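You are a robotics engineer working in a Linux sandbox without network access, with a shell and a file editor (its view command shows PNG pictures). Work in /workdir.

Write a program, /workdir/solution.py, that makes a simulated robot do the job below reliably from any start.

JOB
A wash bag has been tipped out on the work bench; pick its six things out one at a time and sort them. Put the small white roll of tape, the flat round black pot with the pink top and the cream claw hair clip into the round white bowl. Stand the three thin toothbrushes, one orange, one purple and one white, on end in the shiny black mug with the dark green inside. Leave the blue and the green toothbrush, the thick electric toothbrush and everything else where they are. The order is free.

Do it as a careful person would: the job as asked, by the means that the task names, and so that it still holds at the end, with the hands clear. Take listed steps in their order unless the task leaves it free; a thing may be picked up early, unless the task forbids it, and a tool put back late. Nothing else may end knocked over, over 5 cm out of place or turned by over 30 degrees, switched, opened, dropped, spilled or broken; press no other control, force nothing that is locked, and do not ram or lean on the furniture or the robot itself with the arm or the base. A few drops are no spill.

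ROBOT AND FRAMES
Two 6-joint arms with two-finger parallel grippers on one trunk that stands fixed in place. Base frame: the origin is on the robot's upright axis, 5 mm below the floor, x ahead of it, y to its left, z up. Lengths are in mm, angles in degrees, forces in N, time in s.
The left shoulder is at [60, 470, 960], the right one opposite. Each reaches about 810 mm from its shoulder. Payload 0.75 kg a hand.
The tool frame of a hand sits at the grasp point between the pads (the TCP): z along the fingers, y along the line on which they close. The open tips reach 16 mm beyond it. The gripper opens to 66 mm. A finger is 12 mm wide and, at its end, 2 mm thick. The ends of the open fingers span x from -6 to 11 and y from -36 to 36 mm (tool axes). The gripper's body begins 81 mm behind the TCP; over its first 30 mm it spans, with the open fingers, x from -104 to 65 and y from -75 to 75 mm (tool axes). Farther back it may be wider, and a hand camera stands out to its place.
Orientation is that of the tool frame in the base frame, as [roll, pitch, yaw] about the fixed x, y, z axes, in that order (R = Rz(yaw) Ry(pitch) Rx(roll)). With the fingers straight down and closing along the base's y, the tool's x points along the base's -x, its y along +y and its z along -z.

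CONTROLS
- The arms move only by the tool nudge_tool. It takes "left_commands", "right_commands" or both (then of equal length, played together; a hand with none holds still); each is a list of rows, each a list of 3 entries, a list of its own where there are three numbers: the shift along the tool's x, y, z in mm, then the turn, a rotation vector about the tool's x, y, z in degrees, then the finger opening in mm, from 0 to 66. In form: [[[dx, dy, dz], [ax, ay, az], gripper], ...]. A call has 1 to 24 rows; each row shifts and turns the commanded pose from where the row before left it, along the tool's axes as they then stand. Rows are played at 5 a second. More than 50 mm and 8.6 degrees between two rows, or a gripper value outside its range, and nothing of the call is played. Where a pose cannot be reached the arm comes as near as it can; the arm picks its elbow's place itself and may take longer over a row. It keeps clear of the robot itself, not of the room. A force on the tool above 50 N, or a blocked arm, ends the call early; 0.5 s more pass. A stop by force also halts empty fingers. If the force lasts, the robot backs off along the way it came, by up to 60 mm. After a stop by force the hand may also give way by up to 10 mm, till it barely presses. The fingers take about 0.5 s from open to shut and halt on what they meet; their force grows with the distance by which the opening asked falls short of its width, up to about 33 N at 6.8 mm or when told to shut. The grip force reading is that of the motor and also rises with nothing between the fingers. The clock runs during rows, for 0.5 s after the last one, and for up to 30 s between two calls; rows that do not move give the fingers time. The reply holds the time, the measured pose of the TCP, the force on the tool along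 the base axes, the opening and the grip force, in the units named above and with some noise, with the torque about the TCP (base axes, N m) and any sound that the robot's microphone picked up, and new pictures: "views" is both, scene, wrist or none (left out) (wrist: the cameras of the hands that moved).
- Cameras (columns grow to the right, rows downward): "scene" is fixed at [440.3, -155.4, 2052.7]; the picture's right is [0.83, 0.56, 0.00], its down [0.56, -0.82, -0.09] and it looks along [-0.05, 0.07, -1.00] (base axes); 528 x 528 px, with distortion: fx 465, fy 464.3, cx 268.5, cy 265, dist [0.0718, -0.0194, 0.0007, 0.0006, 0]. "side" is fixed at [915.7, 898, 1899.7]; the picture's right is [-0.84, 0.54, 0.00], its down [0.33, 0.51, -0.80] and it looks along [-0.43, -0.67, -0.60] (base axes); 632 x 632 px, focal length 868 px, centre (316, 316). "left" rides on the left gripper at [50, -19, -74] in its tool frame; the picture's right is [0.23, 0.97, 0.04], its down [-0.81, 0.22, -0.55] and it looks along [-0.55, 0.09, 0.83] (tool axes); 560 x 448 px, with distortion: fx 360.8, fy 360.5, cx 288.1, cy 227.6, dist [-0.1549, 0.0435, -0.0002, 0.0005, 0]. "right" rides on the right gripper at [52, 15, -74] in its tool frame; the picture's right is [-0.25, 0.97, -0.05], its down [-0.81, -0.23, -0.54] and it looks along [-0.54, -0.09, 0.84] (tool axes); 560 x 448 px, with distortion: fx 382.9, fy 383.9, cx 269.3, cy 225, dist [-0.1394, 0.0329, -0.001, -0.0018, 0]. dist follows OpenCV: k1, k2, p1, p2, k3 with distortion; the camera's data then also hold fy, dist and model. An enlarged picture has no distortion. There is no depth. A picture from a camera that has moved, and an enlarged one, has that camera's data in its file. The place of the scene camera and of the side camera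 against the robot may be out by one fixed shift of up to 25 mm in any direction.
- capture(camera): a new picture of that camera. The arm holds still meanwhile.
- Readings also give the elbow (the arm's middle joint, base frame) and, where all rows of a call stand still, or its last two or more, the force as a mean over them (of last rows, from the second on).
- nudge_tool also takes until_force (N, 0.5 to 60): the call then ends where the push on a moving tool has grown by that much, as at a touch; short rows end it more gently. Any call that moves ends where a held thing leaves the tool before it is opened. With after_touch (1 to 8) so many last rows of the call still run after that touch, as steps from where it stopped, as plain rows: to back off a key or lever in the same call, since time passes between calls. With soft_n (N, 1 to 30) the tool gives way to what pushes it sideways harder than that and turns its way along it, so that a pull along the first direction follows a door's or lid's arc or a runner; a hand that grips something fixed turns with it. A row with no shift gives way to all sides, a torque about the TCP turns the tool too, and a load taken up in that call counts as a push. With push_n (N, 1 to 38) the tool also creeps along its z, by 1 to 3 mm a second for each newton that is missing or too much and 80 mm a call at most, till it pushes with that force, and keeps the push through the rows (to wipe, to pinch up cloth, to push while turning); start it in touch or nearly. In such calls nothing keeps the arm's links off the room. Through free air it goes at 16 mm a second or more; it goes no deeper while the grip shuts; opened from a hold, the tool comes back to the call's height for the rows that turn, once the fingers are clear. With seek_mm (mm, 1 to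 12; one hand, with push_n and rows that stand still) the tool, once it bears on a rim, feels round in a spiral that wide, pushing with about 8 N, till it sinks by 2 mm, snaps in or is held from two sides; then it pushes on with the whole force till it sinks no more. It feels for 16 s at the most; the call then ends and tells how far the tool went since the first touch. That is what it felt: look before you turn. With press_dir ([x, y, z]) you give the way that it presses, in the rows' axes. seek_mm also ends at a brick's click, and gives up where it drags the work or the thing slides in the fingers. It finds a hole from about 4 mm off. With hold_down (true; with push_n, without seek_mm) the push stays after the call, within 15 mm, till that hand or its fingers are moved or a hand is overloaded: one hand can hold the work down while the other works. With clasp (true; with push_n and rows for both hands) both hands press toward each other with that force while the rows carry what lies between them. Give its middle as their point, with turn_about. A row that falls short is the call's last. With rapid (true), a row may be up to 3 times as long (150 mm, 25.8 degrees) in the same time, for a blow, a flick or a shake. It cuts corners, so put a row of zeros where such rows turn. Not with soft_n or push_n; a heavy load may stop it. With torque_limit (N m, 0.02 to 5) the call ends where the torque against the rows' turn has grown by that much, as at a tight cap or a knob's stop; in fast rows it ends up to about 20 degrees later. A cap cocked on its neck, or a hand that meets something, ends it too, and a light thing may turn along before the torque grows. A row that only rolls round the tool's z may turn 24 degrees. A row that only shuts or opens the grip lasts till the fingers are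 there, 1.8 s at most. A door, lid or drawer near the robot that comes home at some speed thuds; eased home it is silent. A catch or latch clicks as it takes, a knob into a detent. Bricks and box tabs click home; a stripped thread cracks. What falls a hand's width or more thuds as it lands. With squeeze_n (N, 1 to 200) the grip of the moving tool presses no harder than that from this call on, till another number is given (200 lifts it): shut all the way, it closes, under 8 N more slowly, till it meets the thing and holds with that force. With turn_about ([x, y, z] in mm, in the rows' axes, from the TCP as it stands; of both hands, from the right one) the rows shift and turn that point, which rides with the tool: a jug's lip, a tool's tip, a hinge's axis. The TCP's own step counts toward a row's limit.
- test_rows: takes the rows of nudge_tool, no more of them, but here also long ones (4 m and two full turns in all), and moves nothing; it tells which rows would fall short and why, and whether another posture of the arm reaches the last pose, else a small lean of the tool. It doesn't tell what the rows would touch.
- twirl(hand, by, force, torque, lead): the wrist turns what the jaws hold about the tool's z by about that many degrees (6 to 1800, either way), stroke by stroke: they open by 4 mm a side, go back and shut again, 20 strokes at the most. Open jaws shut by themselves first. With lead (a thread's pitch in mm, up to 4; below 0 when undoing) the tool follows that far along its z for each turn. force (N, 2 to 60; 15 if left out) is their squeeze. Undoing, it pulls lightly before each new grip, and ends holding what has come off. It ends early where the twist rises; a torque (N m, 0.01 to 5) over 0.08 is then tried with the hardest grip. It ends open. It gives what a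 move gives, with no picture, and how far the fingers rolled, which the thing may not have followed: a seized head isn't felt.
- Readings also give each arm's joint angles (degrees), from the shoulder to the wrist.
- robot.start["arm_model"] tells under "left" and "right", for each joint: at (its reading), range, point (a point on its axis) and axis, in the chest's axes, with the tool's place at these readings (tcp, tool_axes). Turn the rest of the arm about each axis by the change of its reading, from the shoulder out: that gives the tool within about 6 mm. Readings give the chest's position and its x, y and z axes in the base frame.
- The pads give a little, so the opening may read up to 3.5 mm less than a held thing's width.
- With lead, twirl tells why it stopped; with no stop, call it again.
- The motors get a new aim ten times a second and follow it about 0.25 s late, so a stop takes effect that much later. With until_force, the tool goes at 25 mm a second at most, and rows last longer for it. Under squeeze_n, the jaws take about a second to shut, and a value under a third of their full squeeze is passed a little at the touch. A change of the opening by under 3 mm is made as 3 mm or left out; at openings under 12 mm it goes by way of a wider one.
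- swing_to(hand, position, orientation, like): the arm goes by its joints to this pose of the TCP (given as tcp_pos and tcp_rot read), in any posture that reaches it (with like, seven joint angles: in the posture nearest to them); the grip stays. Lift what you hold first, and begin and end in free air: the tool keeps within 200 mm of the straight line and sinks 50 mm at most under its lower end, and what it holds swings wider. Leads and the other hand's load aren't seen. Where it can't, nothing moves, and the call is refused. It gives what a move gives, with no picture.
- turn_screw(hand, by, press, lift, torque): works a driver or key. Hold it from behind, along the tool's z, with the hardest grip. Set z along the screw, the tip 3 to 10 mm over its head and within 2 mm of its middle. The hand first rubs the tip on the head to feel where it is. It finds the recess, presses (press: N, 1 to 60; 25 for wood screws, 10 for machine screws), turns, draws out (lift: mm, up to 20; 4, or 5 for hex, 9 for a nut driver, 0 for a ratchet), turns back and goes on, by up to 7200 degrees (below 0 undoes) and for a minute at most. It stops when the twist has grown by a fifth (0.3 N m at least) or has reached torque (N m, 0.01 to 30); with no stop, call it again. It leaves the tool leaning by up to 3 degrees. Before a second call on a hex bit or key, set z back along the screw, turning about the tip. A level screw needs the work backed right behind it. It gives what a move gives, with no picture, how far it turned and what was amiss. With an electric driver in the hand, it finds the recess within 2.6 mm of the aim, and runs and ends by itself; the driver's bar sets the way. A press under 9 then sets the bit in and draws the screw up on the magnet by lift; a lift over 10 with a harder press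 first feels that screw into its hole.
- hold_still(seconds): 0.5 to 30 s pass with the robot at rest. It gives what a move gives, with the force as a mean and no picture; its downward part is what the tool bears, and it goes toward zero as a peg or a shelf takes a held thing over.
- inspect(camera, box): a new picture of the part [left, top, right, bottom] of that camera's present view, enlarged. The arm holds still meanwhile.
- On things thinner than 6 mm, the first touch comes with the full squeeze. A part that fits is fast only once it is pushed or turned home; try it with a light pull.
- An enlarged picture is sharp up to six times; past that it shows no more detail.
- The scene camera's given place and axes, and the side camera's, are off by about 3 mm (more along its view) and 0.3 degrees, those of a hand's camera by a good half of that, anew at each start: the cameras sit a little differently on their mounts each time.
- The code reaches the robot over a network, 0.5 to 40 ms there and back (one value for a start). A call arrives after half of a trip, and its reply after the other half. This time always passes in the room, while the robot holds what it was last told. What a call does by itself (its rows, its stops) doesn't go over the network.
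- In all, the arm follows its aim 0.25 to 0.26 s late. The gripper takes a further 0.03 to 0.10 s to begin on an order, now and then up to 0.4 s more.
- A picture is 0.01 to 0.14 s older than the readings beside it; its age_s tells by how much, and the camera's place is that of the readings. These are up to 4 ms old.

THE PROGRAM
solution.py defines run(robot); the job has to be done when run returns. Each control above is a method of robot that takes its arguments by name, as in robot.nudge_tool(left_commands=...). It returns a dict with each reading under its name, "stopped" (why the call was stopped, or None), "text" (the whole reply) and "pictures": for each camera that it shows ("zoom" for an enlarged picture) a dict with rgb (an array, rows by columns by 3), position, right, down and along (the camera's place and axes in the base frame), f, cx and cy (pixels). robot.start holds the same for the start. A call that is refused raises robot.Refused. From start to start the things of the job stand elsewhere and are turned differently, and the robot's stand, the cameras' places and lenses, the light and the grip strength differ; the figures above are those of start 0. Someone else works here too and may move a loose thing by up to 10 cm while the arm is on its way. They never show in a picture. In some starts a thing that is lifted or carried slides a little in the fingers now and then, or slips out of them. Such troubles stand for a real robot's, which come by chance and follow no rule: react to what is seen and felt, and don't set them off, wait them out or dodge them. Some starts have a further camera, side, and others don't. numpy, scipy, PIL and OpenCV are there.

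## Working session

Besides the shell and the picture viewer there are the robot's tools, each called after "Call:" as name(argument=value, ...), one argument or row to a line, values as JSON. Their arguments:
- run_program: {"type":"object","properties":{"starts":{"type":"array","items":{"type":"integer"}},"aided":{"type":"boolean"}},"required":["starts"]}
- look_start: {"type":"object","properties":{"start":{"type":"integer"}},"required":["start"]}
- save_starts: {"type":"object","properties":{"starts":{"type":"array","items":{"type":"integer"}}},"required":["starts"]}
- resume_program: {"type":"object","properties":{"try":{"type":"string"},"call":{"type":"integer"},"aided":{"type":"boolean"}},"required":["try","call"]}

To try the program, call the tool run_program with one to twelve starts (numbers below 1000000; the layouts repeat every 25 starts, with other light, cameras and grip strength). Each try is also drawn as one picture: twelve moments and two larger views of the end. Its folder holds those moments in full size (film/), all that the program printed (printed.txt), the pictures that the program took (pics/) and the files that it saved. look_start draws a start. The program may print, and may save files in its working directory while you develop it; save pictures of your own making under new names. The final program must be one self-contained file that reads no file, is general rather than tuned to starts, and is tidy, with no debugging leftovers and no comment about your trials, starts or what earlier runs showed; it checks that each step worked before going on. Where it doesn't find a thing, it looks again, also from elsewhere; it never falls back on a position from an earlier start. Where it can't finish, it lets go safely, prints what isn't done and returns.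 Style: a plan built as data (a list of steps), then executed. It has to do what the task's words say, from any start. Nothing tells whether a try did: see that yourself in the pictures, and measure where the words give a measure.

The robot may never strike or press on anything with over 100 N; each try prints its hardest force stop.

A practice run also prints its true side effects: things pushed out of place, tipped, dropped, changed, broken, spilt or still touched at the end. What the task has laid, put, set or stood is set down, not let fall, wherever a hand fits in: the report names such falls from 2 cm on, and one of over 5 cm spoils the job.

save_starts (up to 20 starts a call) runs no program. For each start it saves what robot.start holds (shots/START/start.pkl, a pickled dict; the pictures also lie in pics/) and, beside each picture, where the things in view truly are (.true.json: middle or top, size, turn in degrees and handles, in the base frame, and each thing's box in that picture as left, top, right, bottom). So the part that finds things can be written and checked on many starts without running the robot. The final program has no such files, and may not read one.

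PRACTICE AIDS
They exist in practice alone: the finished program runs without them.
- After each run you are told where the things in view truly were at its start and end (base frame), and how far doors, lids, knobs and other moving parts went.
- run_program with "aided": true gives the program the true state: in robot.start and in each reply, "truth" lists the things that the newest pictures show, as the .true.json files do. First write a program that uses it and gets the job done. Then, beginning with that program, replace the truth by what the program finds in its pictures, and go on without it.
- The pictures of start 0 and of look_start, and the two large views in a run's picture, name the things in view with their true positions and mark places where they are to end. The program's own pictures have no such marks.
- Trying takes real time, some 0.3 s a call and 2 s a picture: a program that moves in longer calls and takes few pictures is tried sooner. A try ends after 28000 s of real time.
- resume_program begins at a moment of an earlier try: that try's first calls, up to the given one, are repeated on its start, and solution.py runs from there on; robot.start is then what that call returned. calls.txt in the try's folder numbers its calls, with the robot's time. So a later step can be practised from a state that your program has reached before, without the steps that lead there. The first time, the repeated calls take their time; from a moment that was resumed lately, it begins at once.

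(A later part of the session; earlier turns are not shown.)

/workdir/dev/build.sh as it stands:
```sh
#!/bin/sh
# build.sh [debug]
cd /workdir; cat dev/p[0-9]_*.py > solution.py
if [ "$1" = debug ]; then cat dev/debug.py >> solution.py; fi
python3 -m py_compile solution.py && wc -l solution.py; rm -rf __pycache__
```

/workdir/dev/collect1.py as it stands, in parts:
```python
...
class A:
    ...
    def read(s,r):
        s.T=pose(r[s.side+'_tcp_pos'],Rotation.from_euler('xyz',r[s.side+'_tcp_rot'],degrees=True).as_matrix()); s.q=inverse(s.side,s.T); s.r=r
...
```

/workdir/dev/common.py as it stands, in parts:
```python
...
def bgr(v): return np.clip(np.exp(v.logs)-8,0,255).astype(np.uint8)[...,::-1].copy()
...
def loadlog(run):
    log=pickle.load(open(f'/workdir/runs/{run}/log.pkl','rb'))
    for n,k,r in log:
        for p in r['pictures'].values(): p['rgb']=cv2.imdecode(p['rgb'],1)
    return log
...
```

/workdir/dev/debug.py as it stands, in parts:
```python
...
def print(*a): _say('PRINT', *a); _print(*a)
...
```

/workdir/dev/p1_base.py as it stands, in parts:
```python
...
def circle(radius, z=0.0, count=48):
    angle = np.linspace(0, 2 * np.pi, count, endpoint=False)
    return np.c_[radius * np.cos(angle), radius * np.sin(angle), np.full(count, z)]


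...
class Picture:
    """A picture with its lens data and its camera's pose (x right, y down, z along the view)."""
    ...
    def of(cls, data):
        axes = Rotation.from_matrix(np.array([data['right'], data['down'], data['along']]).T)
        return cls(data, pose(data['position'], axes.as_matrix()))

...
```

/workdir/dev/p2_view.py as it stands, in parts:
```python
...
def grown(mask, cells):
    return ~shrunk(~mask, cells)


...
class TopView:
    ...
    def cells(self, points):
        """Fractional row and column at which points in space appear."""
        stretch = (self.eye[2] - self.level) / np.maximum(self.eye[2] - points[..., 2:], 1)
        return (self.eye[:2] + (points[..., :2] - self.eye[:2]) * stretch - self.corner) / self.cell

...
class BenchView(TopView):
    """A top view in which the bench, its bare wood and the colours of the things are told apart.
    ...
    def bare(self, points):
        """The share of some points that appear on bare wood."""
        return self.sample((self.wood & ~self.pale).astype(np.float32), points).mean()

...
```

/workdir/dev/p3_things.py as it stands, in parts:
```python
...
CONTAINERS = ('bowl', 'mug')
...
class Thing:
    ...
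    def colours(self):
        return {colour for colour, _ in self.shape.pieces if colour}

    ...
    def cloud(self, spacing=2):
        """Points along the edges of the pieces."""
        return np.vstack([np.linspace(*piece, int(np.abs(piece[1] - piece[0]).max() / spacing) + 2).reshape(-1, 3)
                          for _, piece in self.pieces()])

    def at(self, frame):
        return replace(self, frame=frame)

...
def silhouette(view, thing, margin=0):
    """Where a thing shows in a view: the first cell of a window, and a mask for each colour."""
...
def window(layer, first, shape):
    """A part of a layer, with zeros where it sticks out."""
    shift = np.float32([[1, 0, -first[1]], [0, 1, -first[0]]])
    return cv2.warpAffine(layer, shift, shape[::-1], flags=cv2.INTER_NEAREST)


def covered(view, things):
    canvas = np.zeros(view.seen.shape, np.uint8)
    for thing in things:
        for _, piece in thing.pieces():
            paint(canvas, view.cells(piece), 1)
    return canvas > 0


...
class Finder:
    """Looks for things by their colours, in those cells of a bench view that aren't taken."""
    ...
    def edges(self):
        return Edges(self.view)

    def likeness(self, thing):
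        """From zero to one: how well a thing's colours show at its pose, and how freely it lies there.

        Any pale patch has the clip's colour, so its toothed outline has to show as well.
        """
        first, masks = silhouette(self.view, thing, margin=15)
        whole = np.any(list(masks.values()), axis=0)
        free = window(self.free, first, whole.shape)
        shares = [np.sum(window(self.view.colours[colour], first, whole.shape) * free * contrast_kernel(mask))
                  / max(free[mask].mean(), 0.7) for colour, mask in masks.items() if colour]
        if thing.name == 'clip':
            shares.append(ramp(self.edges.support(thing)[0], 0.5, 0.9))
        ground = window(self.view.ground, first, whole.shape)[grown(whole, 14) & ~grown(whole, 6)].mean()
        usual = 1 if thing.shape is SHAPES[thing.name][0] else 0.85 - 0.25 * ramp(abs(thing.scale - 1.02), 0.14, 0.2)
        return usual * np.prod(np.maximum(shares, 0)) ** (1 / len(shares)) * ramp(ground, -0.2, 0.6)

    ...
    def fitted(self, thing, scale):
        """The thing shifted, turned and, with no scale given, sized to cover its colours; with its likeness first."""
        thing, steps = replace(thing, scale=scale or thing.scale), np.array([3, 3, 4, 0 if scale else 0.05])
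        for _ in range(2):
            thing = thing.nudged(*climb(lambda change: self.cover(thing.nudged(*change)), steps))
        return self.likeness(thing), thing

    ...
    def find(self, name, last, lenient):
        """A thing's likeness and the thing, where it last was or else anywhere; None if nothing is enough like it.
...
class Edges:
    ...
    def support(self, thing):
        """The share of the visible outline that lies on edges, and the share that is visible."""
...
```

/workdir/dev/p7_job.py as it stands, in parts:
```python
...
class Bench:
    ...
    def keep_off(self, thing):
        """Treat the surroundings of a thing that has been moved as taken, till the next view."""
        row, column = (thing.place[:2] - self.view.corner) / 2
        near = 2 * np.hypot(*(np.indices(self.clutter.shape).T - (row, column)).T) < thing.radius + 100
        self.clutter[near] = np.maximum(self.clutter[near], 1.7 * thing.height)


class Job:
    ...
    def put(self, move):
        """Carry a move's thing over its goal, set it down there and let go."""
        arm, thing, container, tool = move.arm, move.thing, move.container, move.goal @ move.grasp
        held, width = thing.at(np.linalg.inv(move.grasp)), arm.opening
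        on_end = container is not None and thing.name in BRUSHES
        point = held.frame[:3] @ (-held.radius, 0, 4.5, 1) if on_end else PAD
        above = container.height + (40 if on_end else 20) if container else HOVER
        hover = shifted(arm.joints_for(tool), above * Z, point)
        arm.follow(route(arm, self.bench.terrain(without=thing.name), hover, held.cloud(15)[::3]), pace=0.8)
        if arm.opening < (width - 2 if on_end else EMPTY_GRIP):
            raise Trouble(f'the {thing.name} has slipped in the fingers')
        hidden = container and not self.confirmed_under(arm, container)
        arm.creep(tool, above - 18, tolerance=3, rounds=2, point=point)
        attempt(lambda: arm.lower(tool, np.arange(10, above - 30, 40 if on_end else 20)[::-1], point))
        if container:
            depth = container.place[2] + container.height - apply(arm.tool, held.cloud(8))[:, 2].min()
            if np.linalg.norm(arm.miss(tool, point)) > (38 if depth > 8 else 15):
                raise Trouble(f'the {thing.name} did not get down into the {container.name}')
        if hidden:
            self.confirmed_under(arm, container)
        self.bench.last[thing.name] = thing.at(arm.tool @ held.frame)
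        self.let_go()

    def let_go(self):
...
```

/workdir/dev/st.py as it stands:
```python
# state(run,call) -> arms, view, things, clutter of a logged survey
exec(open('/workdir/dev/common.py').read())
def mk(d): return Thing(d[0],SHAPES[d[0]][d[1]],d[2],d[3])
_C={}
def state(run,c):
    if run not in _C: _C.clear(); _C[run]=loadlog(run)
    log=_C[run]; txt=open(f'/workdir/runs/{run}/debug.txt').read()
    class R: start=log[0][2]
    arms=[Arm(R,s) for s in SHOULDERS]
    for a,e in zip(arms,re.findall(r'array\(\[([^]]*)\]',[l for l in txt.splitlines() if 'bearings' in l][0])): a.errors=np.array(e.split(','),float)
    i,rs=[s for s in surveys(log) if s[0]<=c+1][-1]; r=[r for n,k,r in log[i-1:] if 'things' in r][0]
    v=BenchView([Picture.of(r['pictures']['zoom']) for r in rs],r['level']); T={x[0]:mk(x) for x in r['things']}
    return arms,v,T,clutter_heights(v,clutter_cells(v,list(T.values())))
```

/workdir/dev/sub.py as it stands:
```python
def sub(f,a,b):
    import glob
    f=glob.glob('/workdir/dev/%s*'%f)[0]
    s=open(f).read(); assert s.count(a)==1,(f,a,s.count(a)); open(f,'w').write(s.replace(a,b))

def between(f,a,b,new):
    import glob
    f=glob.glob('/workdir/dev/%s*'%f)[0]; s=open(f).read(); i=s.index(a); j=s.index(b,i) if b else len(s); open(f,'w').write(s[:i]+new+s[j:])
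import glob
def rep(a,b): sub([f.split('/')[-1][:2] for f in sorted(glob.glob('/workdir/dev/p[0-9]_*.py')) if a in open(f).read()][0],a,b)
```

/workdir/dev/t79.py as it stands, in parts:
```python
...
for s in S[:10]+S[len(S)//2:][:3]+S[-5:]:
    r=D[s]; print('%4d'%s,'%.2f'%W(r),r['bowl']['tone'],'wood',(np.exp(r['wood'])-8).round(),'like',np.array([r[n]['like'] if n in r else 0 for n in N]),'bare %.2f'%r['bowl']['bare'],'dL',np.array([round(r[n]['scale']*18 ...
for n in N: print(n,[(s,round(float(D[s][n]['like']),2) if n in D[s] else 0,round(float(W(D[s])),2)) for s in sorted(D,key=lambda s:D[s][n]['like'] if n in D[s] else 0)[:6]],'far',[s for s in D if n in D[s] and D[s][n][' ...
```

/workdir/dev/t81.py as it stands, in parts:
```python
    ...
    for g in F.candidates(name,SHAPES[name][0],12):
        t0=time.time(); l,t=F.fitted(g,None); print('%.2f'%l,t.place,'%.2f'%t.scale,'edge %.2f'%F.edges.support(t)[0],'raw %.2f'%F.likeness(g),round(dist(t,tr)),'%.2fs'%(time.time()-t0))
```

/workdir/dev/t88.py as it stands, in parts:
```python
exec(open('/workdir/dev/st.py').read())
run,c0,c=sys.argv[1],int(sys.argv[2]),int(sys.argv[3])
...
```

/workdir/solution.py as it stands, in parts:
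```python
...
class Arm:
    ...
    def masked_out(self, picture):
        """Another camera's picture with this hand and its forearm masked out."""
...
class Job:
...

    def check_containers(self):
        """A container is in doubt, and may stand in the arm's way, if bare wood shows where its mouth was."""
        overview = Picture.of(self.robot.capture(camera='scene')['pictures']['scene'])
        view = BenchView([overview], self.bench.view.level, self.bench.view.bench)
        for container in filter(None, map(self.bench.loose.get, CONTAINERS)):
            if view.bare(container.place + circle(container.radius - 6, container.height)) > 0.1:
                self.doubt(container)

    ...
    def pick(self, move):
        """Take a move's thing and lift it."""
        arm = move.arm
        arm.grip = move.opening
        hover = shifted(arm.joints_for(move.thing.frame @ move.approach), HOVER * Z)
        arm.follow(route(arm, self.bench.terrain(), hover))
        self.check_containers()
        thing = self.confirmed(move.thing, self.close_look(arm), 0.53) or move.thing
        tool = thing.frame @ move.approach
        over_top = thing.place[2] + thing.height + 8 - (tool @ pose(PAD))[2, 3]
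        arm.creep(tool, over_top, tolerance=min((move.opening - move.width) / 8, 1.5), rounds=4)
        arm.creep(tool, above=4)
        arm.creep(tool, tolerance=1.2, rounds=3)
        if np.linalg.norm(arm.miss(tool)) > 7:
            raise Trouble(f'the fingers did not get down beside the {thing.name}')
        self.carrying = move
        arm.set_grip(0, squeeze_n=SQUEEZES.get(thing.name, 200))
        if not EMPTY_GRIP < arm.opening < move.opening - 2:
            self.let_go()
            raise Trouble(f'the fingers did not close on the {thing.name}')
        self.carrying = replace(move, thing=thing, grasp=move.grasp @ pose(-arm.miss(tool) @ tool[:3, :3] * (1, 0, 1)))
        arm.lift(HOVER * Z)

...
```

View /tmp/a.png

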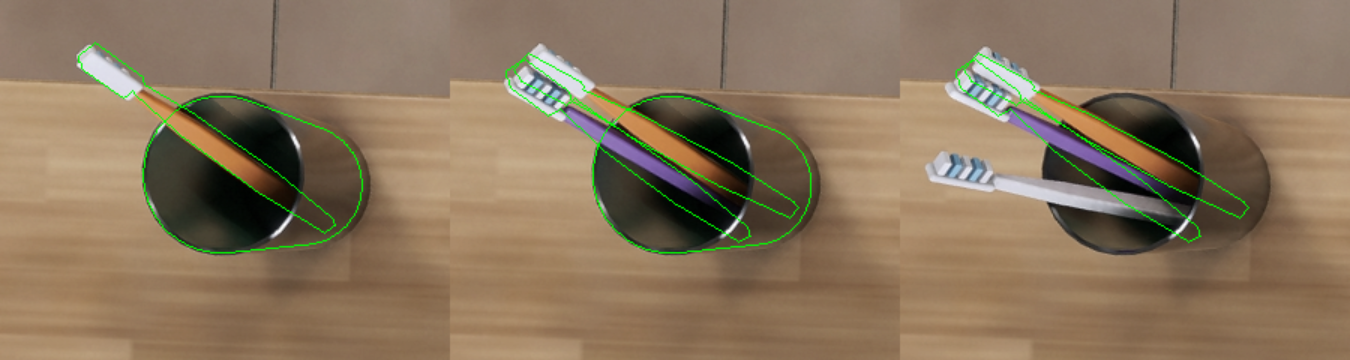

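```bash
cd /workdir && export OMP_NUM_THREADS=1; cat > dev/t89.py <<'EOF'
exec(open('/workdir/dev/st.py').read())
for c in (218,307,339):
    arms,v,T,cl=state('051_start616',c); mug=T.get('mug') or mug
    taken=grown(covered(v,[t for n,t in T.items() if n!='mug']),1)|(np.max([v.colours[k] for k in ('orange','purple','white')],axis=0)>.5)
    F=Finder(v,taken); l,t=F.fitted(mug,mug.scale)
    first,masks=silhouette(v,t,15); whole=np.any(list(masks.values()),axis=0); free=window(F.free,first,whole.shape); m=masks['dark']
    print(c,'%.2f'%l,t.place,'free %.2f'%free[m].mean(),'dark %.2f'%window(v.colours['dark'],first,whole.shape)[m&(free>0)].mean(),'bare %.2f'%v.bare(t.cloud(8)),'ground %.2f'%window(v.ground,first,whole.shape)[grown(whole,14)&~grown(whole,6)].mean(),'edge %.2f'%F.edges.support(t)[0],F.find('mug',mug,True)[0])
s=np.s_[70:310,:300]
cv2.imwrite('/tmp/a.png',np.hstack([bgr(v)[s]]+[np.repeat((255*x[s]).astype(np.uint8)[...,None],3,2) for x in (v.colours['dark'],F.free,v.ground)]))
EOF
python dev/t89.py; cat dev/t20.py
```

```text
218 0.82 [ 382.9 -459.2  914.4] free 0.77 dark 0.83 bare 0.29 ground 0.99 edge 0.95 0.8248691
307 0.54 [ 383.1 -459.4  914.4] free 0.54 dark 0.70 bare 0.32 ground 0.99 edge 0.93 0.53640944
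339 0.38 [ 383.2 -459.5  914.4] free 0.44 dark 0.60 bare 0.33 ground 0.96 edge 0.90 0.4
# replay Bench over the surveys of logged runs; container errors against truth (relative to first survey)
exec(open('/workdir/dev/common.py').read())
TN={'bowl':'washing bowl','mug':'tooth mug'}
for pat in sys.argv[1:]:
  for d in sorted(glob.glob(f'/workdir/runs/{pat}*/log.pkl')):
    run=d.split('/')[-2]; log=loadlog(run); txt=open(d[:-7]+'debug.txt').read()
    level=float(re.search(r'level ([\d.]+)',txt).group(1)); moves=[(int(a),b) for a,b in re.findall(r'\[(\d+) \d+s\] MOVE (.*?) (?:left|right)',txt)]
    b=None; off={}; out=[]
    for i,rs in surveys(log):
        tiles=[Picture.of(r['pictures']['zoom']) for r in rs]
        if b is None: b=Bench(BenchView(tiles,level))
        else: b.update(BenchView(tiles,level,b.view.bench),([None]+[m for c,m in moves if c<i-len(rs)])[-1])
        s=''
        for n in TN:
            T=[t for t in truths(rs) if t['name']==TN[n]]
            if n not in b.loose: s+='NO'+n
            elif T:
                e=(b.loose[n].place-T[0]['centre'])[:2]; s+='%.0f/'%np.linalg.norm(e-off.setdefault(n,e))
        out.append(s+''.join(n[0].upper() if n=='purple toothbrush' else n[0] for n in b.stored)+''.join('?'+n[:2] for n in SHAPES if n not in b.loose and n not in b.stored))
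    print(run[-7:],' '.join(out),flush=True)
```

View /tmp/a.png

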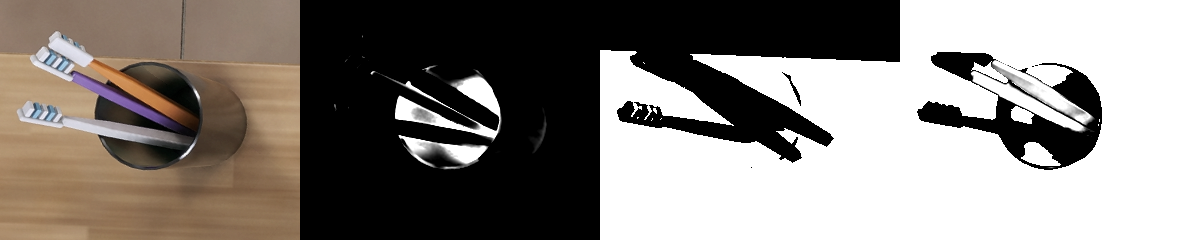

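```bash
cd /workdir && export OMP_NUM_THREADS=1 && cat > /tmp/e.py <<'EOF'
exec(open('dev/sub.py').read())
rep('''        free = window(self.free, first, whole.shape)
        shares =''','''        free, least_in_view = window(self.free, first, whole.shape), 0.4 if thing.name == 'mug' else 0.7
        shares =''')
rep("/ max(free[mask].mean(), 0.7) for","/ max(free[mask].mean(), least_in_view) for")
rep('''        self.bench.last[thing.name] = thing.at(arm.tool @ held.frame)
''','''        self.bench.last[thing.name] = thing.at(arm.tool @ held.frame)
        self.bench.keep_off(container or self.bench.last[thing.name])
''')
rep('''"""Treat the surroundings of a thing that has been moved as taken, till the next view."""''','''"""Treat the space around and above a thing that has been moved or filled as taken, till the next view."""''')
EOF
python /tmp/e.py; for r in 724 513 1024; do grep -B4 "no longer" runs/051_start$r/debug.txt | cut -c1-200; echo; done; grep -h "snapped \(mug\|bowl\)" runs/0{48,49,51}_*/debug.txt | awk '{print $4, $(NF-4), $(NF-2)}' | sort -k2,2n | head -24 | tr '\n' ';'
```

```text
[31 44s] view 14.6s bowl[456,152,0]/-35 mug[318,-373,0]/8 pot[331,-79,0]/1 tape[421,-152,5]/0 oran[398,-169,0]/89 purp[441,-189,0]/81 whit[488,-214,0]/-93 clip[341,-249,0]/53
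[31 44s] bearings 31.4s level 833.4 [(4, array([  0.3,  -0.1,  -0.1,   0.6,   1.7,  -1. ,   5.6, -12.6,  14.7])), (4, array([-0.1, -0. , -0. , -0.4, -0.6,  1.2, -3.9, -8.3, 15.4]))]
[31 44s] MOVE tape right relay cost 5.2 9.4s grasp [0.  0.  8.6] [0.26, -0.0, -0.97] open 50 q [  42.   34.   82.   -0.   64. -139.] [  59.   38.   77.   -9.   53. -148.] goal [370. -20. 834.]
[34 81s]   bare 0.10
[34 81s] PRINT the bowl is no longer where it was

[168 272s]   creep 0 miss [-1.2 -0.3 -0.4] turn [ 0.9  0.3 -0.3]
[170 272s] sight right False 0.07 [ 40.1 110.   10.8  -5.7   3.    3.7]
[170 272s]   snapped mug [0. 0. 0.] 1.00 vis 0.00 was 1.00
[170 272s]   snapped mug [0.6 0.1 0. ] 0.35 vis 0.65 was 0.34
[170 272s] PRINT the mug is no longer where it was

[29 46s] view 5.0s bowl[462,154,0]/0 mug[327,-372,0]/-12 pot[338,-77,0]/3 tape[432,-147,4]/0 oran[405,-166,0]/89 purp[449,-184,0]/81 whit[495,-210,0]/-92 clip[348,-246,0]/54
[29 46s] bearings 23.1s level 833.6 [(4, array([ 0.1, -0.1, -0.1,  0.7,  1.8, -1.7, 12.6, -9.8, 14.1])), (4, array([ 0.3,  0.1, -0. , -0.5, -0.6,  1.2,  5.5, -8.5, 16.1]))]
[29 46s] MOVE tape right relay cost 6.3 9.0s grasp [0.  0.  7.7] [0.0, 0.0, -1.0] open 52 q [ 46.  32.  87. -12.  56.  52.] [  53.   52.   49.    1.   79. -158.] goal [405. -20. 835.]
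[31 74s]   bare 0.54
[31 74s] PRINT the mug is no longer where it was
--
[154 235s]   grip 85 -> 65.5
[165 241s] view 0.6s bowl[462,154,0]/0 mug[327,-372,0]/-8 oran[405,-166,0]/89 purp[450,-184,0]/81 whit[495,-211,0]/-92 clip[370,-19,0]/-92 tape*[462,155,4]/0 pot*[463,169,19]/0
[165 241s] MOVE clip left final cost 2.2 2.7s grasp [ 6.5  0.  30.8] [0.16, -0.0, -0.99] open 54 q [ -56.   44.   60.   -6.   66. -141.] [-42.  31.  79.   6.  62. 137.] goal [462. 133. 859.]
[167 251s]   bare 0.22
[167 251s] PRINT the bowl is no longer where it was

mug 0.24 0.93;mug 0.35 0.65;mug 0.38 0.93;mug 0.86 0.41;mug 0.87 0.65;mug 0.88 0.54;mug 0.88 0.63;mug 0.88 0.93;bowl 0.89 0.50;mug 0.89 0.73;mug 0.90 0.56;mug 0.90 0.88;mug 0.90 0.93;mug 0.90 0.93;bowl 0.91 0.17;mug 0.91 0.85;mug 0.91 0.93;bowl 0.92 0.28;mug 0.92 0.93;mug 0.92 0.93;mug 0.92 0.93;bowl 0.93 0.38;mug 0.93 0.46;mug 0.93 0.58;
```

```bash
cd /workdir && export OMP_NUM_THREADS=1 && cat > dev/t90.py <<'EOF'
exec(open('/workdir/dev/st.py').read())
rows=[]
for run,c0,c in (('051_start724',31,34),('051_start1024',29,31),('051_start1024',165,167)):
    arms,v,T,cl=state(run,c0); log=_C[run]
    w=BenchView([Picture.of(log[c][2]['pictures']['scene'])],v.level,v.bench)
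    a=bgr(w); b=np.repeat((255*(w.wood&~w.pale)).astype(np.uint8)[...,None],3,2)
    for n in CONTAINERS:
        for p in w.cells(T[n].place+circle(T[n].radius-6,T[n].height)):
            for im in (a,b): cv2.circle(im,(int(p[1]),int(p[0])),1,(0,0,255),-1)
    rows.append(cv2.resize(np.hstack([a[60:380,180:940],b[60:380,180:940]]),None,fx=.8,fy=.8,interpolation=cv2.INTER_AREA))
log=loadlog('051_start513'); ims=[cv2.resize(list(log[i][2]['pictures'].values())[0]['rgb'][...,::-1],(304,260)) for i in range(150,171) if log[i][2]['pictures']][-4:]
rows.append(np.hstack(ims))
cv2.imwrite('/tmp/a.png',np.vstack(rows))
EOF
python dev/t90.py; awk -F'[[ ]' '$2>=158 && $2<=170' runs/051_start513/debug.txt | cut -c1-160
```

```text
[158 256s]   grip 0 -> 10.4
[163 266s] sight right False 0.00 [ 0.  0.  0.  0. -0. -0.]
[163 266s]   snapped mug [0. 0. 0.] 1.00 vis 0.00 was 1.00
[163 266s]   snapped mug [0. 0. 0.] 1.00 vis 0.00 was 1.00
[164 268s]   creep 113 miss [-0.4  1.4 -1.5] turn [-0.4  6.1 -3.2]
[165 268s]   creep 90 miss [ 0.6  0.4 -0.5] turn [-0.   4.3 -2.2]
[166 270s]   creep 50 miss [-0.4  1.4  0.3] turn [ 0.7  2.  -0.9]
[167 271s]   creep 10 miss [-0.2 -0.8  3.6] turn [ 0.9  0.3 -0.3]
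[168 272s]   creep 0 miss [-1.2 -0.3 -0.4] turn [ 0.9  0.3 -0.3]
[168 272s]   creep 0 miss [-1.2 -0.3 -0.4] turn [ 0.9  0.3 -0.3]
[170 272s] sight right False 0.07 [ 40.1 110.   10.8  -5.7   3.    3.7]
[170 272s]   snapped mug [0. 0. 0.] 1.00 vis 0.00 was 1.00
[170 272s]   snapped mug [0.6 0.1 0. ] 0.35 vis 0.65 was 0.34
[170 272s] PRINT the mug is no longer where it was
```

View /tmp/a.png

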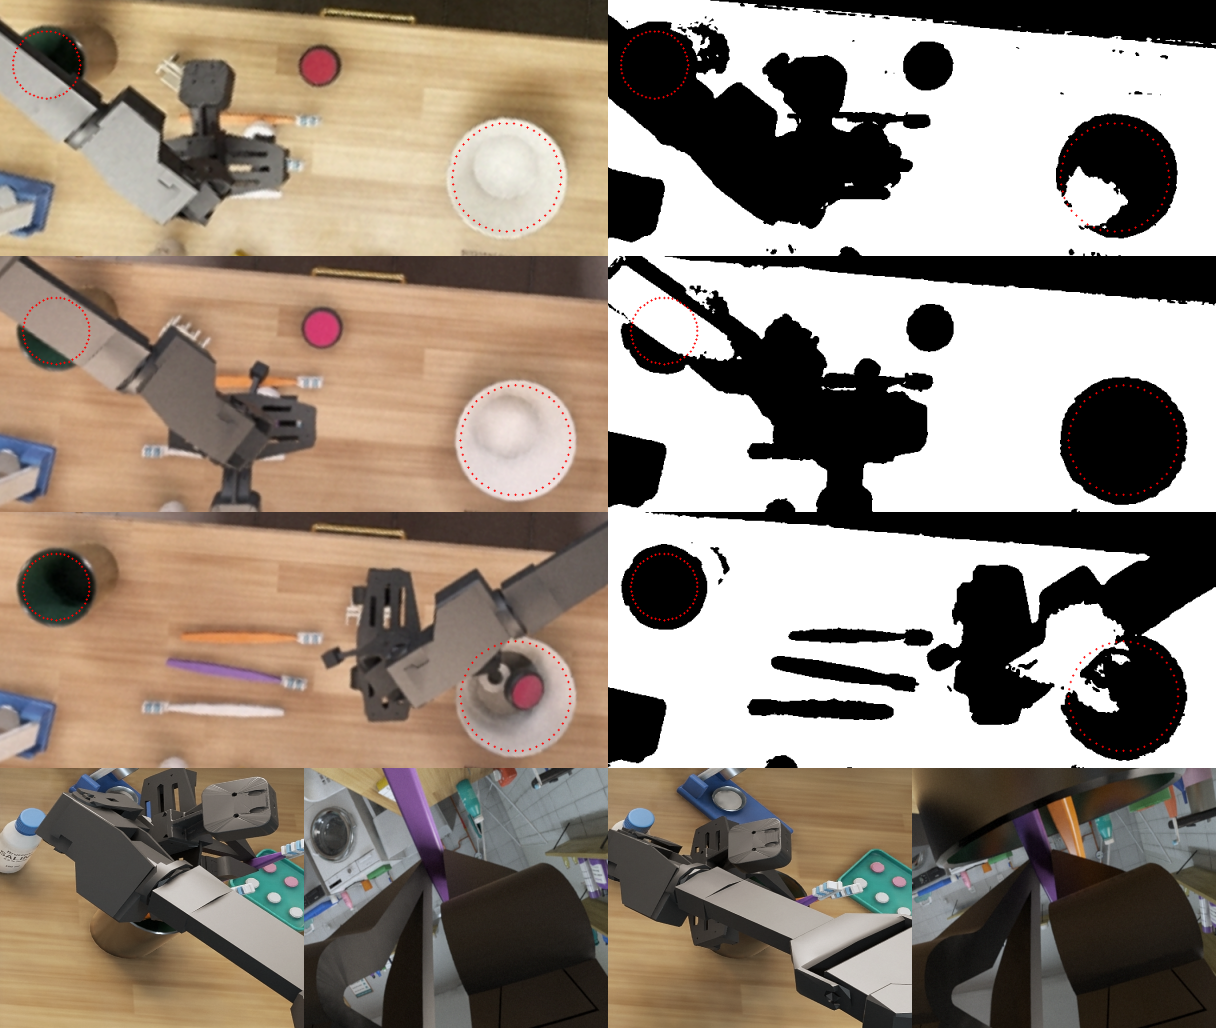

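```bash
cd /workdir && export OMP_NUM_THREADS=1 && cat > /tmp/e.py <<'EOF'
exec(open('dev/sub.py').read())
rep("    def check_containers(self):","    def check_containers(self, arm):")
rep("        view = BenchView([overview], self","        view = BenchView([arm.masked_out(overview)], self")
rep("container.height)) > 0.1:","container.height)) > 0.15:")
rep("        self.check_containers()","        self.check_containers(arm)")
EOF
python /tmp/e.py; grep -h "bare" runs/038_*/debug.txt | tr '\n' ' '; sh dev/build.sh debug; grep -h "view" runs/051_*/debug.txt | awk '{print $4}' | sort -n | tail -5 | tr '\n' ' '; grep -h cpu runs/051_*/debug.txt
```

```text
[65 107s]   bare 0.62 [198 280s]   bare 0.95 [66 107s]   bare 0.33 [200 275s]   bare 1.00 [62 91s]   bare 0.65 [228 307s]   bare 0.44 [61 101s]   bare 0.65 [167 232s]   bare 0.66 1677 solution.py
9.8s 10.0s 10.2s 13.5s 14.6s [343 477s] cpu 125 rss 470
[257 388s] cpu 109 rss 436
[443 711s] cpu 202 rss 468
[250 325s] cpu 80 rss 444
[256 358s] cpu 87 rss 435
[344 542s] cpu 193 rss 465
```

Call:
run_program(
  starts=[616,1024,1013,1016,1007,1021],
  aided=true,
)

```text
start 616: the program ran to its end; ended at 504 s after 328 calls; force stops 0; side effects: none; picture: runs/052_start616/film.png
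truly, at the start (base frame, mm): tape roll middle [496.0, -105.0, 926.0], turned 87.0 degrees; washing bowl middle [492.0, 242.0, 940.0], turned -169.0 degrees; gel pot middle [380.0, -18.0, 917.0], turned -24.0 degrees; hair clip middle [388.0, -178.0, 929.0], turned 163.0 degrees; toothbrush middle [553.0, -136.0, 916.0], turned 91.0 degrees; tooth mug middle [442.0, -387.0, 960.0], turned 137.0 degrees; toothbrush middle [510.0, -122.0, 916.0], turned 87.0 degrees; toothbrush middle [476.0, -119.0, 916.0], turned 87.0 degrees; fifth hair clip jaw middle [394.0, -164.0, 928.0], turned to -0.0 degrees (shut 0.0, open 45.0); cleaning cloth middle [476.0, 479.0, 911.0], its own corners [[571.0, 406.0, 911.0], [548.0, 569.0, 911.0], [385.0, 549.0, 911.0], [408.0, 386.0, 912.0]], 100% lying open; folded glasses middle [529.0, 663.0, 930.0], turned -102.0 degrees; water jug middle [676.0, 475.0, 971.0], turned 124.0 degrees
truly, at the end (base frame, mm): tape roll middle [513.0, 247.0, 921.0], turned 71.0 degrees; washing bowl middle [493.0, 235.0, 940.0], turned -164.0 degrees; gel pot middle [477.0, 221.0, 930.0], turned -84.0 degrees; hair clip middle [512.0, 237.0, 950.0], turned 120.0 degrees; toothbrush middle [438.0, -406.0, 999.0], turned -97.0 degrees; tooth mug middle [445.0, -394.0, 960.0], turned 137.0 degrees; toothbrush middle [463.0, -410.0, 993.0], turned -22.0 degrees; toothbrush middle [417.0, -410.0, 997.0], turned 162.0 degrees; cleaning cloth middle [476.0, 479.0, 911.0], its own corners [[571.0, 406.0, 911.0], [548.0, 569.0, 911.0], [385.0, 549.0, 911.0], [408.0, 386.0, 912.0]], 100% lying open; second monday morning lid middle [372.0, -860.0, 929.0], turned to -0.0 degrees (shut 0.0, open 115.0); tablet middle [572.0, -645.0, 915.0], turned -111.0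 degrees; second tuesday morning lid middle [373.0, -887.0, 929.0], turned to -0.0 degrees (shut 0.0, open 115.0); tablet middle [585.0, -613.0, 915.0], turned -111.0 degrees; tablet middle [597.0, -582.0, 915.0], turned -111.0 degrees; tablet dish middle [601.0, -620.0, 914.0], turned -111.0 degrees; second wednesday morning lid middle [374.0, -915.0, 929.0], turned to -0.0 degrees (shut 0.0, open 115.0)
truly, parts that move: fifth hair clip jaw turns from 0 (shut) to 45 (open) degrees: -0 at the start, -0 to 34.7 on the way, -0 at the end; second monday morning lid turns from 0 (shut) to 115 (open) degrees: -0 at the start, -0 to -0 on the way, -0 at the end; second tuesday morning lid turns from 0 (shut) to 115 (open) degrees: -0 at the start, -0 to -0 on the way, -0 at the end; second wednesday morning lid turns from 0 (shut) to 115 (open) degrees: -0 at the start, -0 to -0 on the way, -0 at the end; battery tester slider slides from 0 (shut) to 15 (open) mm: -0 at the start, -0 to -0 on the way, -0 at the end; pill crusher lever turns from -75 (shut) to 0 (open) degrees: -75 at the start, -75 to -75 on the way, -75 at the end; dental drawer slides from 0 (shut) to 345 (open) mm: 0 at the start, 0 to 0 on the way, 0 at the end
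the white toothbrush is no longer where it was

start 1024: the program ran to its end; ended at 421 s after 290 calls; force stops 0; side effects: none; picture: runs/052_start1024/film.png
truly, at the start (base frame, mm): tape roll middle [424.0, -139.0, 831.0], turned 95.0 degrees; washing bowl middle [455.0, 162.0, 848.0], turned -34.0 degrees; gel pot middle [331.0, -69.0, 828.0], turned -17.0 degrees; hair clip middle [345.0, -241.0, 838.0], turned -126.0 degrees; toothbrush middle [487.0, -204.0, 826.0], turned -92.0 degrees; tooth mug middle [319.0, -362.0, 867.0], turned 175.0 degrees; toothbrush middle [442.0, -175.0, 826.0], turned 81.0 degrees; toothbrush middle [398.0, -156.0, 826.0], turned 89.0 degrees; fifth hair clip jaw middle [335.0, -231.0, 837.0], turned to -0.0 degrees (shut 0.0, open 45.0); saline bottle cap middle [567.0, -253.0, 913.0], turned -65.0 degrees; pill crusher lever middle [503.0, -435.0, 911.0], turned to -75.0 degrees (shut -75.0, open 0.0); saline bottle middle [567.0, -253.0, 868.0], turned -65.0 degrees; pill crusher middle [495.0, -470.0, 839.0], turned -13.0 degrees; battery tester middle [620.0, -170.0, 833.0], turned -39.0 degrees; rechargeable battery middle [606.0, 21.0, 830.0], turned -111.0 degrees; battery tester slider middle [657.0, -178.0, 847.0], slid to -0.0 (shut 0.0, open 13.0)
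truly, at the end (base frame, mm): tape roll middle [450.0, 161.0, 831.0], turned 135.0 degrees; washing bowl middle [455.0, 162.0, 848.0], turned -34.0 degrees; gel pot middle [464.0, 149.0, 847.0], turned 11.0 degrees; hair clip middle [455.0, 152.0, 874.0], turned 35.0 degrees; toothbrush middle [288.0, -358.0, 905.0], turned -164.0 degrees; tooth mug middle [319.0, -362.0, 867.0], turned 175.0 degrees; toothbrush middle [319.0, -385.0, 899.0], turned -127.0 degrees; toothbrush middle [308.0, -376.0, 898.0], turned -126.0 degrees; pill crusher lever middle [503.0, -435.0, 911.0], turned to -75.0 degrees (shut -75.0, open 0.0); tablet middle [490.0, -599.0, 826.0], turned -77.0 degrees; second monday morning lid middle [278.0, -827.0, 839.0], turned to -0.0 degrees (shut 0.0, open 115.0); cleaning cloth middle [423.0, 390.0, 822.0], its own corners [[507.0, 321.0, 822.0], [493.0, 470.0, 822.0], [343.0, 459.0, 822.0], [358.0, 309.0, 823.0]], 100% lying open; tablet middle [497.0, -630.0, 826.0], turned -77.0 degrees; pill crusher middle [495.0, -470.0, 839.0], turned -13.0 degrees; tablet middle [504.0, -661.0, 826.0], turned -77.0 degrees; second tuesday morning lid middle [277.0, -853.0, 839.0], turned to -0.0 degrees (shut 0.0, open 115.0)
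truly, parts that move: fifth hair clip jaw turns from 0 (shut) to 45 (open) degrees: -0 at the start, -0 to 44.7 on the way, -0 at the end; pill crusher lever turns from -75 (shut) to 0 (open) degrees: -75 at the start, -75 to -75 on the way, -75 at the end; battery tester slider slides from 0 (shut) to 13 (open) mm: -0 at the start, -0 to -0 on the way, -0 at the end; dental drawer slides from 0 (shut) to 316 (open) mm: 0 at the start, 0 to 0 on the way, 0 at the end; tablet drawer slides from 0 (shut) to 316 (open) mm: 0 at the start, 0 to 0 on the way, 0 at the end; second monday morning lid turns from 0 (shut) to 115 (open) degrees: -0 at the start, -0 to -0 on the way, -0 at the end; second tuesday morning lid turns from 0 (shut) to 115 (open) degrees: -0 at the start, -0 to -0 on the way, -0 at the end

start 1013: the program ran to its end; ended at 345 s after 217 calls; force stops 0; side effects: none; picture: runs/052_start1013/film.png
truly, at the start (base frame, mm): tape roll middle [415.0, -126.0, 822.0], turned 56.0 degrees; washing bowl middle [430.0, 47.0, 837.0], turned -148.0 degrees; gel pot middle [309.0, -104.0, 818.0], turned -107.0 degrees; hair clip middle [364.0, -282.0, 828.0], turned 138.0 degrees; toothbrush middle [490.0, -167.0, 817.0], turned 97.0 degrees; tooth mug middle [430.0, -439.0, 857.0], turned -40.0 degrees; toothbrush middle [445.0, -166.0, 817.0], turned 86.0 degrees; toothbrush middle [399.0, -164.0, 817.0], turned 98.0 degrees; fifth hair clip jaw middle [374.0, -274.0, 827.0], turned to -0.0 degrees (shut 0.0, open 45.0); saline bottle cap middle [536.0, -320.0, 914.0], turned -92.0 degrees; folded glasses middle [513.0, 546.0, 829.0], turned -107.0 degrees; cleaning cloth middle [452.0, 384.0, 813.0], its own corners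 [[532.0, 313.0, 813.0], [524.0, 460.0, 813.0], [376.0, 454.0, 813.0], [385.0, 306.0, 813.0]], 100% lying open; saline bottle middle [536.0, -320.0, 865.0], turned -92.0 degrees; scarf ring middle [644.0, 483.0, 818.0], turned 83.0 degrees; scarf ring middle [654.0, 577.0, 818.0], turned 83.0 degrees; battery tester slider middle [610.0, -206.0, 837.0], slid to -0.0 (shut 0.0, open 13.0)
truly, at the end (base frame, mm): tape roll middle [434.0, 69.0, 821.0], turned 151.0 degrees; washing bowl middle [430.0, 51.0, 837.0], turned -149.0 degrees; gel pot middle [421.0, 34.0, 829.0], turned 158.0 degrees; hair clip middle [456.0, 31.0, 845.0], turned -142.0 degrees; toothbrush middle [410.0, -453.0, 890.0], turned -109.0 degrees; tooth mug middle [430.0, -439.0, 857.0], turned -40.0 degrees; toothbrush middle [437.0, -460.0, 889.0], turned -105.0 degrees; toothbrush middle [425.0, -457.0, 887.0], turned -104.0 degrees; tablet middle [448.0, -631.0, 816.0], turned -137.0 degrees; second monday morning lid middle [265.0, -805.0, 830.0], turned to -0.0 degrees (shut 0.0, open 115.0); tablet middle [470.0, -612.0, 816.0], turned -137.0 degrees; tablet middle [471.0, -656.0, 816.0], turned -137.0 degrees; tablet middle [491.0, -592.0, 816.0], turned -137.0 degrees; tablet dish middle [481.0, -624.0, 815.0], turned -137.0 degrees; second tuesday morning lid middle [264.0, -831.0, 830.0], turned to -0.0 degrees (shut 0.0, open 115.0); tablet middle [492.0, -636.0, 816.0], turned -137.0 degrees
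truly, parts that move: fifth hair clip jaw turns from 0 (shut) to 45 (open) degrees: -0 at the start, -0 to -0 on the way, -0 at the end; battery tester slider slides from 0 (shut) to 13 (open) mm: -0 at the start, -0 to -0 on the way, -0 at the end; pill crusher lever turns from -75 (shut) to 0 (open) degrees: -75 at the start, -75 to -75 on the way, -75 at the end; second monday morning lid turns from 0 (shut) to 115 (open) degrees: -0 at the start, -0 to -0 on the way, -0 at the end; second tuesday morning lid turns from 0 (shut) to 115 (open) degrees: -0 at the start, -0 to -0 on the way, -0 at the end
the white toothbrush is no longer where it was

start 1016: the program ran to its end; ended at 436 s after 305 calls; force stops 0; side effects: none; picture: runs/052_start1016/film.png
truly, at the start (base frame, mm): tape roll middle [499.0, -105.0, 926.0], turned 87.0 degrees; washing bowl middle [492.0, 242.0, 940.0], turned -169.0 degrees; gel pot middle [380.0, -18.0, 917.0], turned -24.0 degrees; hair clip middle [388.0, -178.0, 929.0], turned 163.0 degrees; toothbrush middle [553.0, -135.0, 916.0], turned 91.0 degrees; tooth mug middle [443.0, -387.0, 960.0], turned 137.0 degrees; toothbrush middle [511.0, -122.0, 916.0], turned 87.0 degrees; toothbrush middle [476.0, -119.0, 916.0], turned 87.0 degrees; fifth hair clip jaw middle [395.0, -164.0, 928.0], turned to -0.0 degrees (shut 0.0, open 45.0); cleaning cloth middle [475.0, 479.0, 911.0], its own corners [[570.0, 407.0, 911.0], [548.0, 569.0, 911.0], [385.0, 550.0, 911.0], [408.0, 387.0, 912.0]], 100% lying open; folded glasses middle [529.0, 663.0, 930.0], turned -102.0 degrees; water jug middle [676.0, 475.0, 971.0], turned 124.0 degrees; battery tester slider middle [647.0, -214.0, 938.0], slid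 to -0.0 (shut 0.0, open 15.0)
truly, at the end (base frame, mm): tape roll middle [515.0, 249.0, 921.0], turned 60.0 degrees; washing bowl middle [493.0, 242.0, 940.0], turned -169.0 degrees; gel pot middle [494.0, 219.0, 932.0], turned 16.0 degrees; hair clip middle [468.0, 257.0, 947.0], turned -133.0 degrees; toothbrush middle [459.0, -369.0, 997.0], turned 86.0 degrees; tooth mug middle [443.0, -387.0, 960.0], turned 137.0 degrees; toothbrush middle [406.0, -380.0, 1007.0], turned 134.0 degrees; toothbrush middle [446.0, -366.0, 991.0], turned 91.0 degrees; cleaning cloth middle [475.0, 479.0, 911.0], its own corners [[570.0, 407.0, 911.0], [548.0, 569.0, 911.0], [385.0, 550.0, 911.0], [408.0, 387.0, 912.0]], 100% lying open; second monday morning lid middle [373.0, -859.0, 929.0], turned to -0.0 degrees (shut 0.0, open 115.0); tablet middle [573.0, -645.0, 915.0], turned -111.0 degrees; second tuesday morning lid middle [373.0, -887.0, 929.0], turned to -0.0 degrees (shut 0.0, open 115.0); tablet middle [585.0, -613.0, 915.0], turned -111.0 degrees; fifth hair clip jaw middle [462.0, 261.0, 933.0], turned to -0.0 degrees (shut 0.0, open 45.0); tablet middle [598.0, -581.0, 915.0], turned -111.0 degrees; tablet dish middle [602.0, -620.0, 914.0], turned -111.0 degrees
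truly, parts that move: fifth hair clip jaw turns from 0 (shut) to 45 (open) degrees: -0 at the start, -0 to -0 on the way, -0 at the end; battery tester slider slides from 0 (shut) to 15 (open) mm: -0 at the start, -0 to -0 on the way, -0 at the end; second monday morning lid turns from 0 (shut) to 115 (open) degrees: -0 at the start, -0 to -0 on the way, -0 at the end; second tuesday morning lid turns from 0 (shut) to 115 (open) degrees: -0 at the start, -0 to -0 on the way, -0 at the end; second wednesday morning lid turns from 0 (shut) to 115 (open) degrees: -0 at the start, -0 to -0 on the way, -0 at the end; pill crusher lever turns from -75 (shut) to 0 (open) degrees: -75 at the start, -75 to -75 on the way, -75 at the end

start 1007: the program ran to its end; ended at 434 s after 278 calls; force stops 0; side effects: none; picture: runs/052_start1007/film.png
truly, at the start (base frame, mm): tape roll middle [470.0, -87.0, 904.0], turned 93.0 degrees; washing bowl middle [398.0, 242.0, 918.0], turned -116.0 degrees; gel pot middle [341.0, -36.0, 895.0], turned 164.0 degrees; hair clip middle [371.0, -209.0, 906.0], turned 88.0 degrees; toothbrush middle [542.0, -88.0, 894.0], turned 113.0 degrees; tooth mug middle [530.0, -423.0, 938.0], turned 180.0 degrees; toothbrush middle [487.0, -109.0, 894.0], turned 94.0 degrees; toothbrush middle [455.0, -116.0, 894.0], turned 91.0 degrees; fifth hair clip jaw middle [386.0, -211.0, 906.0], turned to -0.0 degrees (shut 0.0, open 45.0); cleaning cloth middle [392.0, 485.0, 889.0], its own corners [[492.0, 423.0, 889.0], [454.0, 580.0, 889.0], [296.0, 545.0, 889.0], [334.0, 387.0, 890.0]], 100% lying open; water jug middle [568.0, 505.0, 949.0], turned 53.0 degrees; folded glasses middle [426.0, 671.0, 907.0], turned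 -97.0 degrees; saline bottle cap middle [639.0, -265.0, 1000.0], turned -42.0 degrees; scarf ring middle [581.0, 629.0, 894.0], turned 93.0 degrees; comb middle [566.0, 282.0, 888.0], turned -120.0 degrees; saline bottle middle [639.0, -265.0, 946.0], turned -42.0 degrees
truly, at the end (base frame, mm): tape roll middle [368.0, 239.0, 899.0], turned 138.0 degrees; washing bowl middle [379.0, 241.0, 918.0], turned -111.0 degrees; gel pot middle [353.0, 238.0, 916.0], turned 78.0 degrees; hair clip middle [407.0, 238.0, 921.0], turned 81.0 degrees; toothbrush middle [535.0, -449.0, 974.0], turned -45.0 degrees; tooth mug middle [536.0, -419.0, 938.0], turned -179.0 degrees; toothbrush middle [532.0, -398.0, 971.0], turned 89.0 degrees; toothbrush middle [550.0, -402.0, 972.0], turned 80.0 degrees; cleaning cloth middle [392.0, 485.0, 889.0], its own corners [[492.0, 423.0, 889.0], [454.0, 580.0, 889.0], [296.0, 545.0, 889.0], [334.0, 387.0, 890.0]], 100% lying open; folded glasses middle [426.0, 671.0, 907.0], turned -97.0 degrees; second monday morning lid middle [421.0, -838.0, 908.0], turned to -0.0 degrees (shut 0.0, open 115.0); second tuesday morning lid middle [425.0, -866.0, 908.0], turned to -0.0 degrees (shut 0.0, open 115.0); fifth hair clip jaw middle [406.0, 235.0, 906.0], turned to -0.0 degrees (shut 0.0, open 45.0); second wednesday morning lid middle [428.0, -894.0, 908.0], turned to -0.0 degrees (shut 0.0, open 115.0)
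truly, parts that move: fifth hair clip jaw turns from 0 (shut) to 45 (open) degrees: -0 at the start, -0 to -0 on the way, -0 at the end; second monday morning lid turns from 0 (shut) to 115 (open) degrees: -0 at the start, -0 to -0 on the way, -0 at the end; second tuesday morning lid turns from 0 (shut) to 115 (open) degrees: -0 at the start, -0 to -0 on the way, -0 at the end; pill crusher lever turns from -75 (shut) to 0 (open) degrees: -75 at the start, -75 to -75 on the way, -75 at the end; battery tester slider slides from 0 (shut) to 14 (open) mm: -0 at the start, -0 to -0 on the way, -0 at the end; second wednesday morning lid turns from 0 (shut) to 115 (open) degrees: -0 at the start, -0 to -0 on the way, -0 at the end
stopped in row 1 (left hand): the held thing left the tool; the commanded pose is now the measured one

start 1021: the program ran to its end; ended at 390 s after 276 calls; force stops 0; side effects: none; picture: runs/052_start1021/film.png
truly, at the start (base frame, mm): tape roll middle [465.0, -35.0, 912.0], turned 92.0 degrees; washing bowl middle [383.0, 155.0, 927.0], turned -82.0 degrees; gel pot middle [333.0, -34.0, 904.0], turned 19.0 degrees; hair clip middle [366.0, -210.0, 915.0], turned 146.0 degrees; toothbrush middle [513.0, -64.0, 902.0], turned 88.0 degrees; tooth mug middle [521.0, -298.0, 946.0], turned 80.0 degrees; toothbrush middle [479.0, -52.0, 902.0], turned 88.0 degrees; toothbrush middle [443.0, -66.0, 902.0], turned 94.0 degrees; fifth hair clip jaw middle [377.0, -199.0, 915.0], turned to -0.0 degrees (shut 0.0, open 45.0); cleaning cloth middle [403.0, 538.0, 897.0], its own corners [[502.0, 474.0, 897.0], [469.0, 632.0, 897.0], [310.0, 602.0, 897.0], [343.0, 443.0, 898.0]], 100% lying open; folded glasses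 middle [443.0, 723.0, 915.0], turned -98.0 degrees; comb middle [575.0, 339.0, 896.0], turned -116.0 degrees; water jug middle [653.0, 559.0, 957.0], turned 85.0 degrees; saline bottle cap middle [690.0, -240.0, 1003.0], turned -56.0 degrees; scarf ring middle [596.0, 671.0, 902.0], turned 92.0 degrees; battery tester slider middle [632.0, -48.0, 924.0], slid to -0.0 (shut 0.0, open 14.0)
truly, at the end (base frame, mm): tape roll middle [400.0, 136.0, 907.0], turned 38.0 degrees; washing bowl middle [383.0, 155.0, 927.0], turned -82.0 degrees; gel pot middle [362.0, 163.0, 916.0], turned -107.0 degrees; hair clip middle [377.0, 123.0, 943.0], turned 86.0 degrees; toothbrush middle [547.0, -299.0, 983.0], turned -45.0 degrees; tooth mug middle [521.0, -298.0, 946.0], turned 80.0 degrees; toothbrush middle [542.0, -315.0, 982.0], turned -81.0 degrees; toothbrush middle [521.0, -321.0, 977.0], turned -70.0 degrees; cleaning cloth middle [403.0, 538.0, 897.0], its own corners [[502.0, 474.0, 897.0], [469.0, 632.0, 897.0], [310.0, 602.0, 897.0], [343.0, 443.0, 898.0]], 100% lying open; second monday morning lid middle [393.0, -782.0, 916.0], turned to -0.0 degrees (shut 0.0, open 115.0); second tuesday morning lid middle [396.0, -811.0, 916.0], turned to -0.0 degrees (shut 0.0, open 115.0); second wednesday morning lid middle [398.0, -839.0, 916.0], turned to -0.0 degrees (shut 0.0, open 115.0); second thursday morning lid middle [401.0, -868.0, 916.0], turned to -0.0 degrees (shut 0.0, open 115.0); tablet middle [579.0, -510.0, 901.0], turned -79.0 degrees; tablet middle [585.0, -540.0, 901.0], turned -79.0 degrees; tablet middle [591.0, -571.0, 901.0], turned -79.0 degrees
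truly, parts that move: fifth hair clip jaw turns from 0 (shut) to 45 (open) degrees: -0 at the start, -0 to -0 on the way, -0 at the end; battery tester slider slides from 0 (shut) to 14 (open) mm: -0 at the start, -0 to -0 on the way, -0 at the end; second monday morning lid turns from 0 (shut) to 115 (open) degrees: -0 at the start, -0 to -0 on the way, -0 at the end; second tuesday morning lid turns from 0 (shut) to 115 (open) degrees: -0 at the start, -0 to -0 on the way, -0 at the end; second wednesday morning lid turns from 0 (shut) to 115 (open) degrees: -0 at the start, -0 to -0 on the way, -0 at the end; second thursday morning lid turns from 0 (shut) to 115 (open) degrees: -0 at the start, -0 to -0 on the way, -0 at the end; pill crusher lever turns from -75 (shut) to 0 (open) degrees: -75 at the start, -75 to -75 on the way, -75 at the end
```

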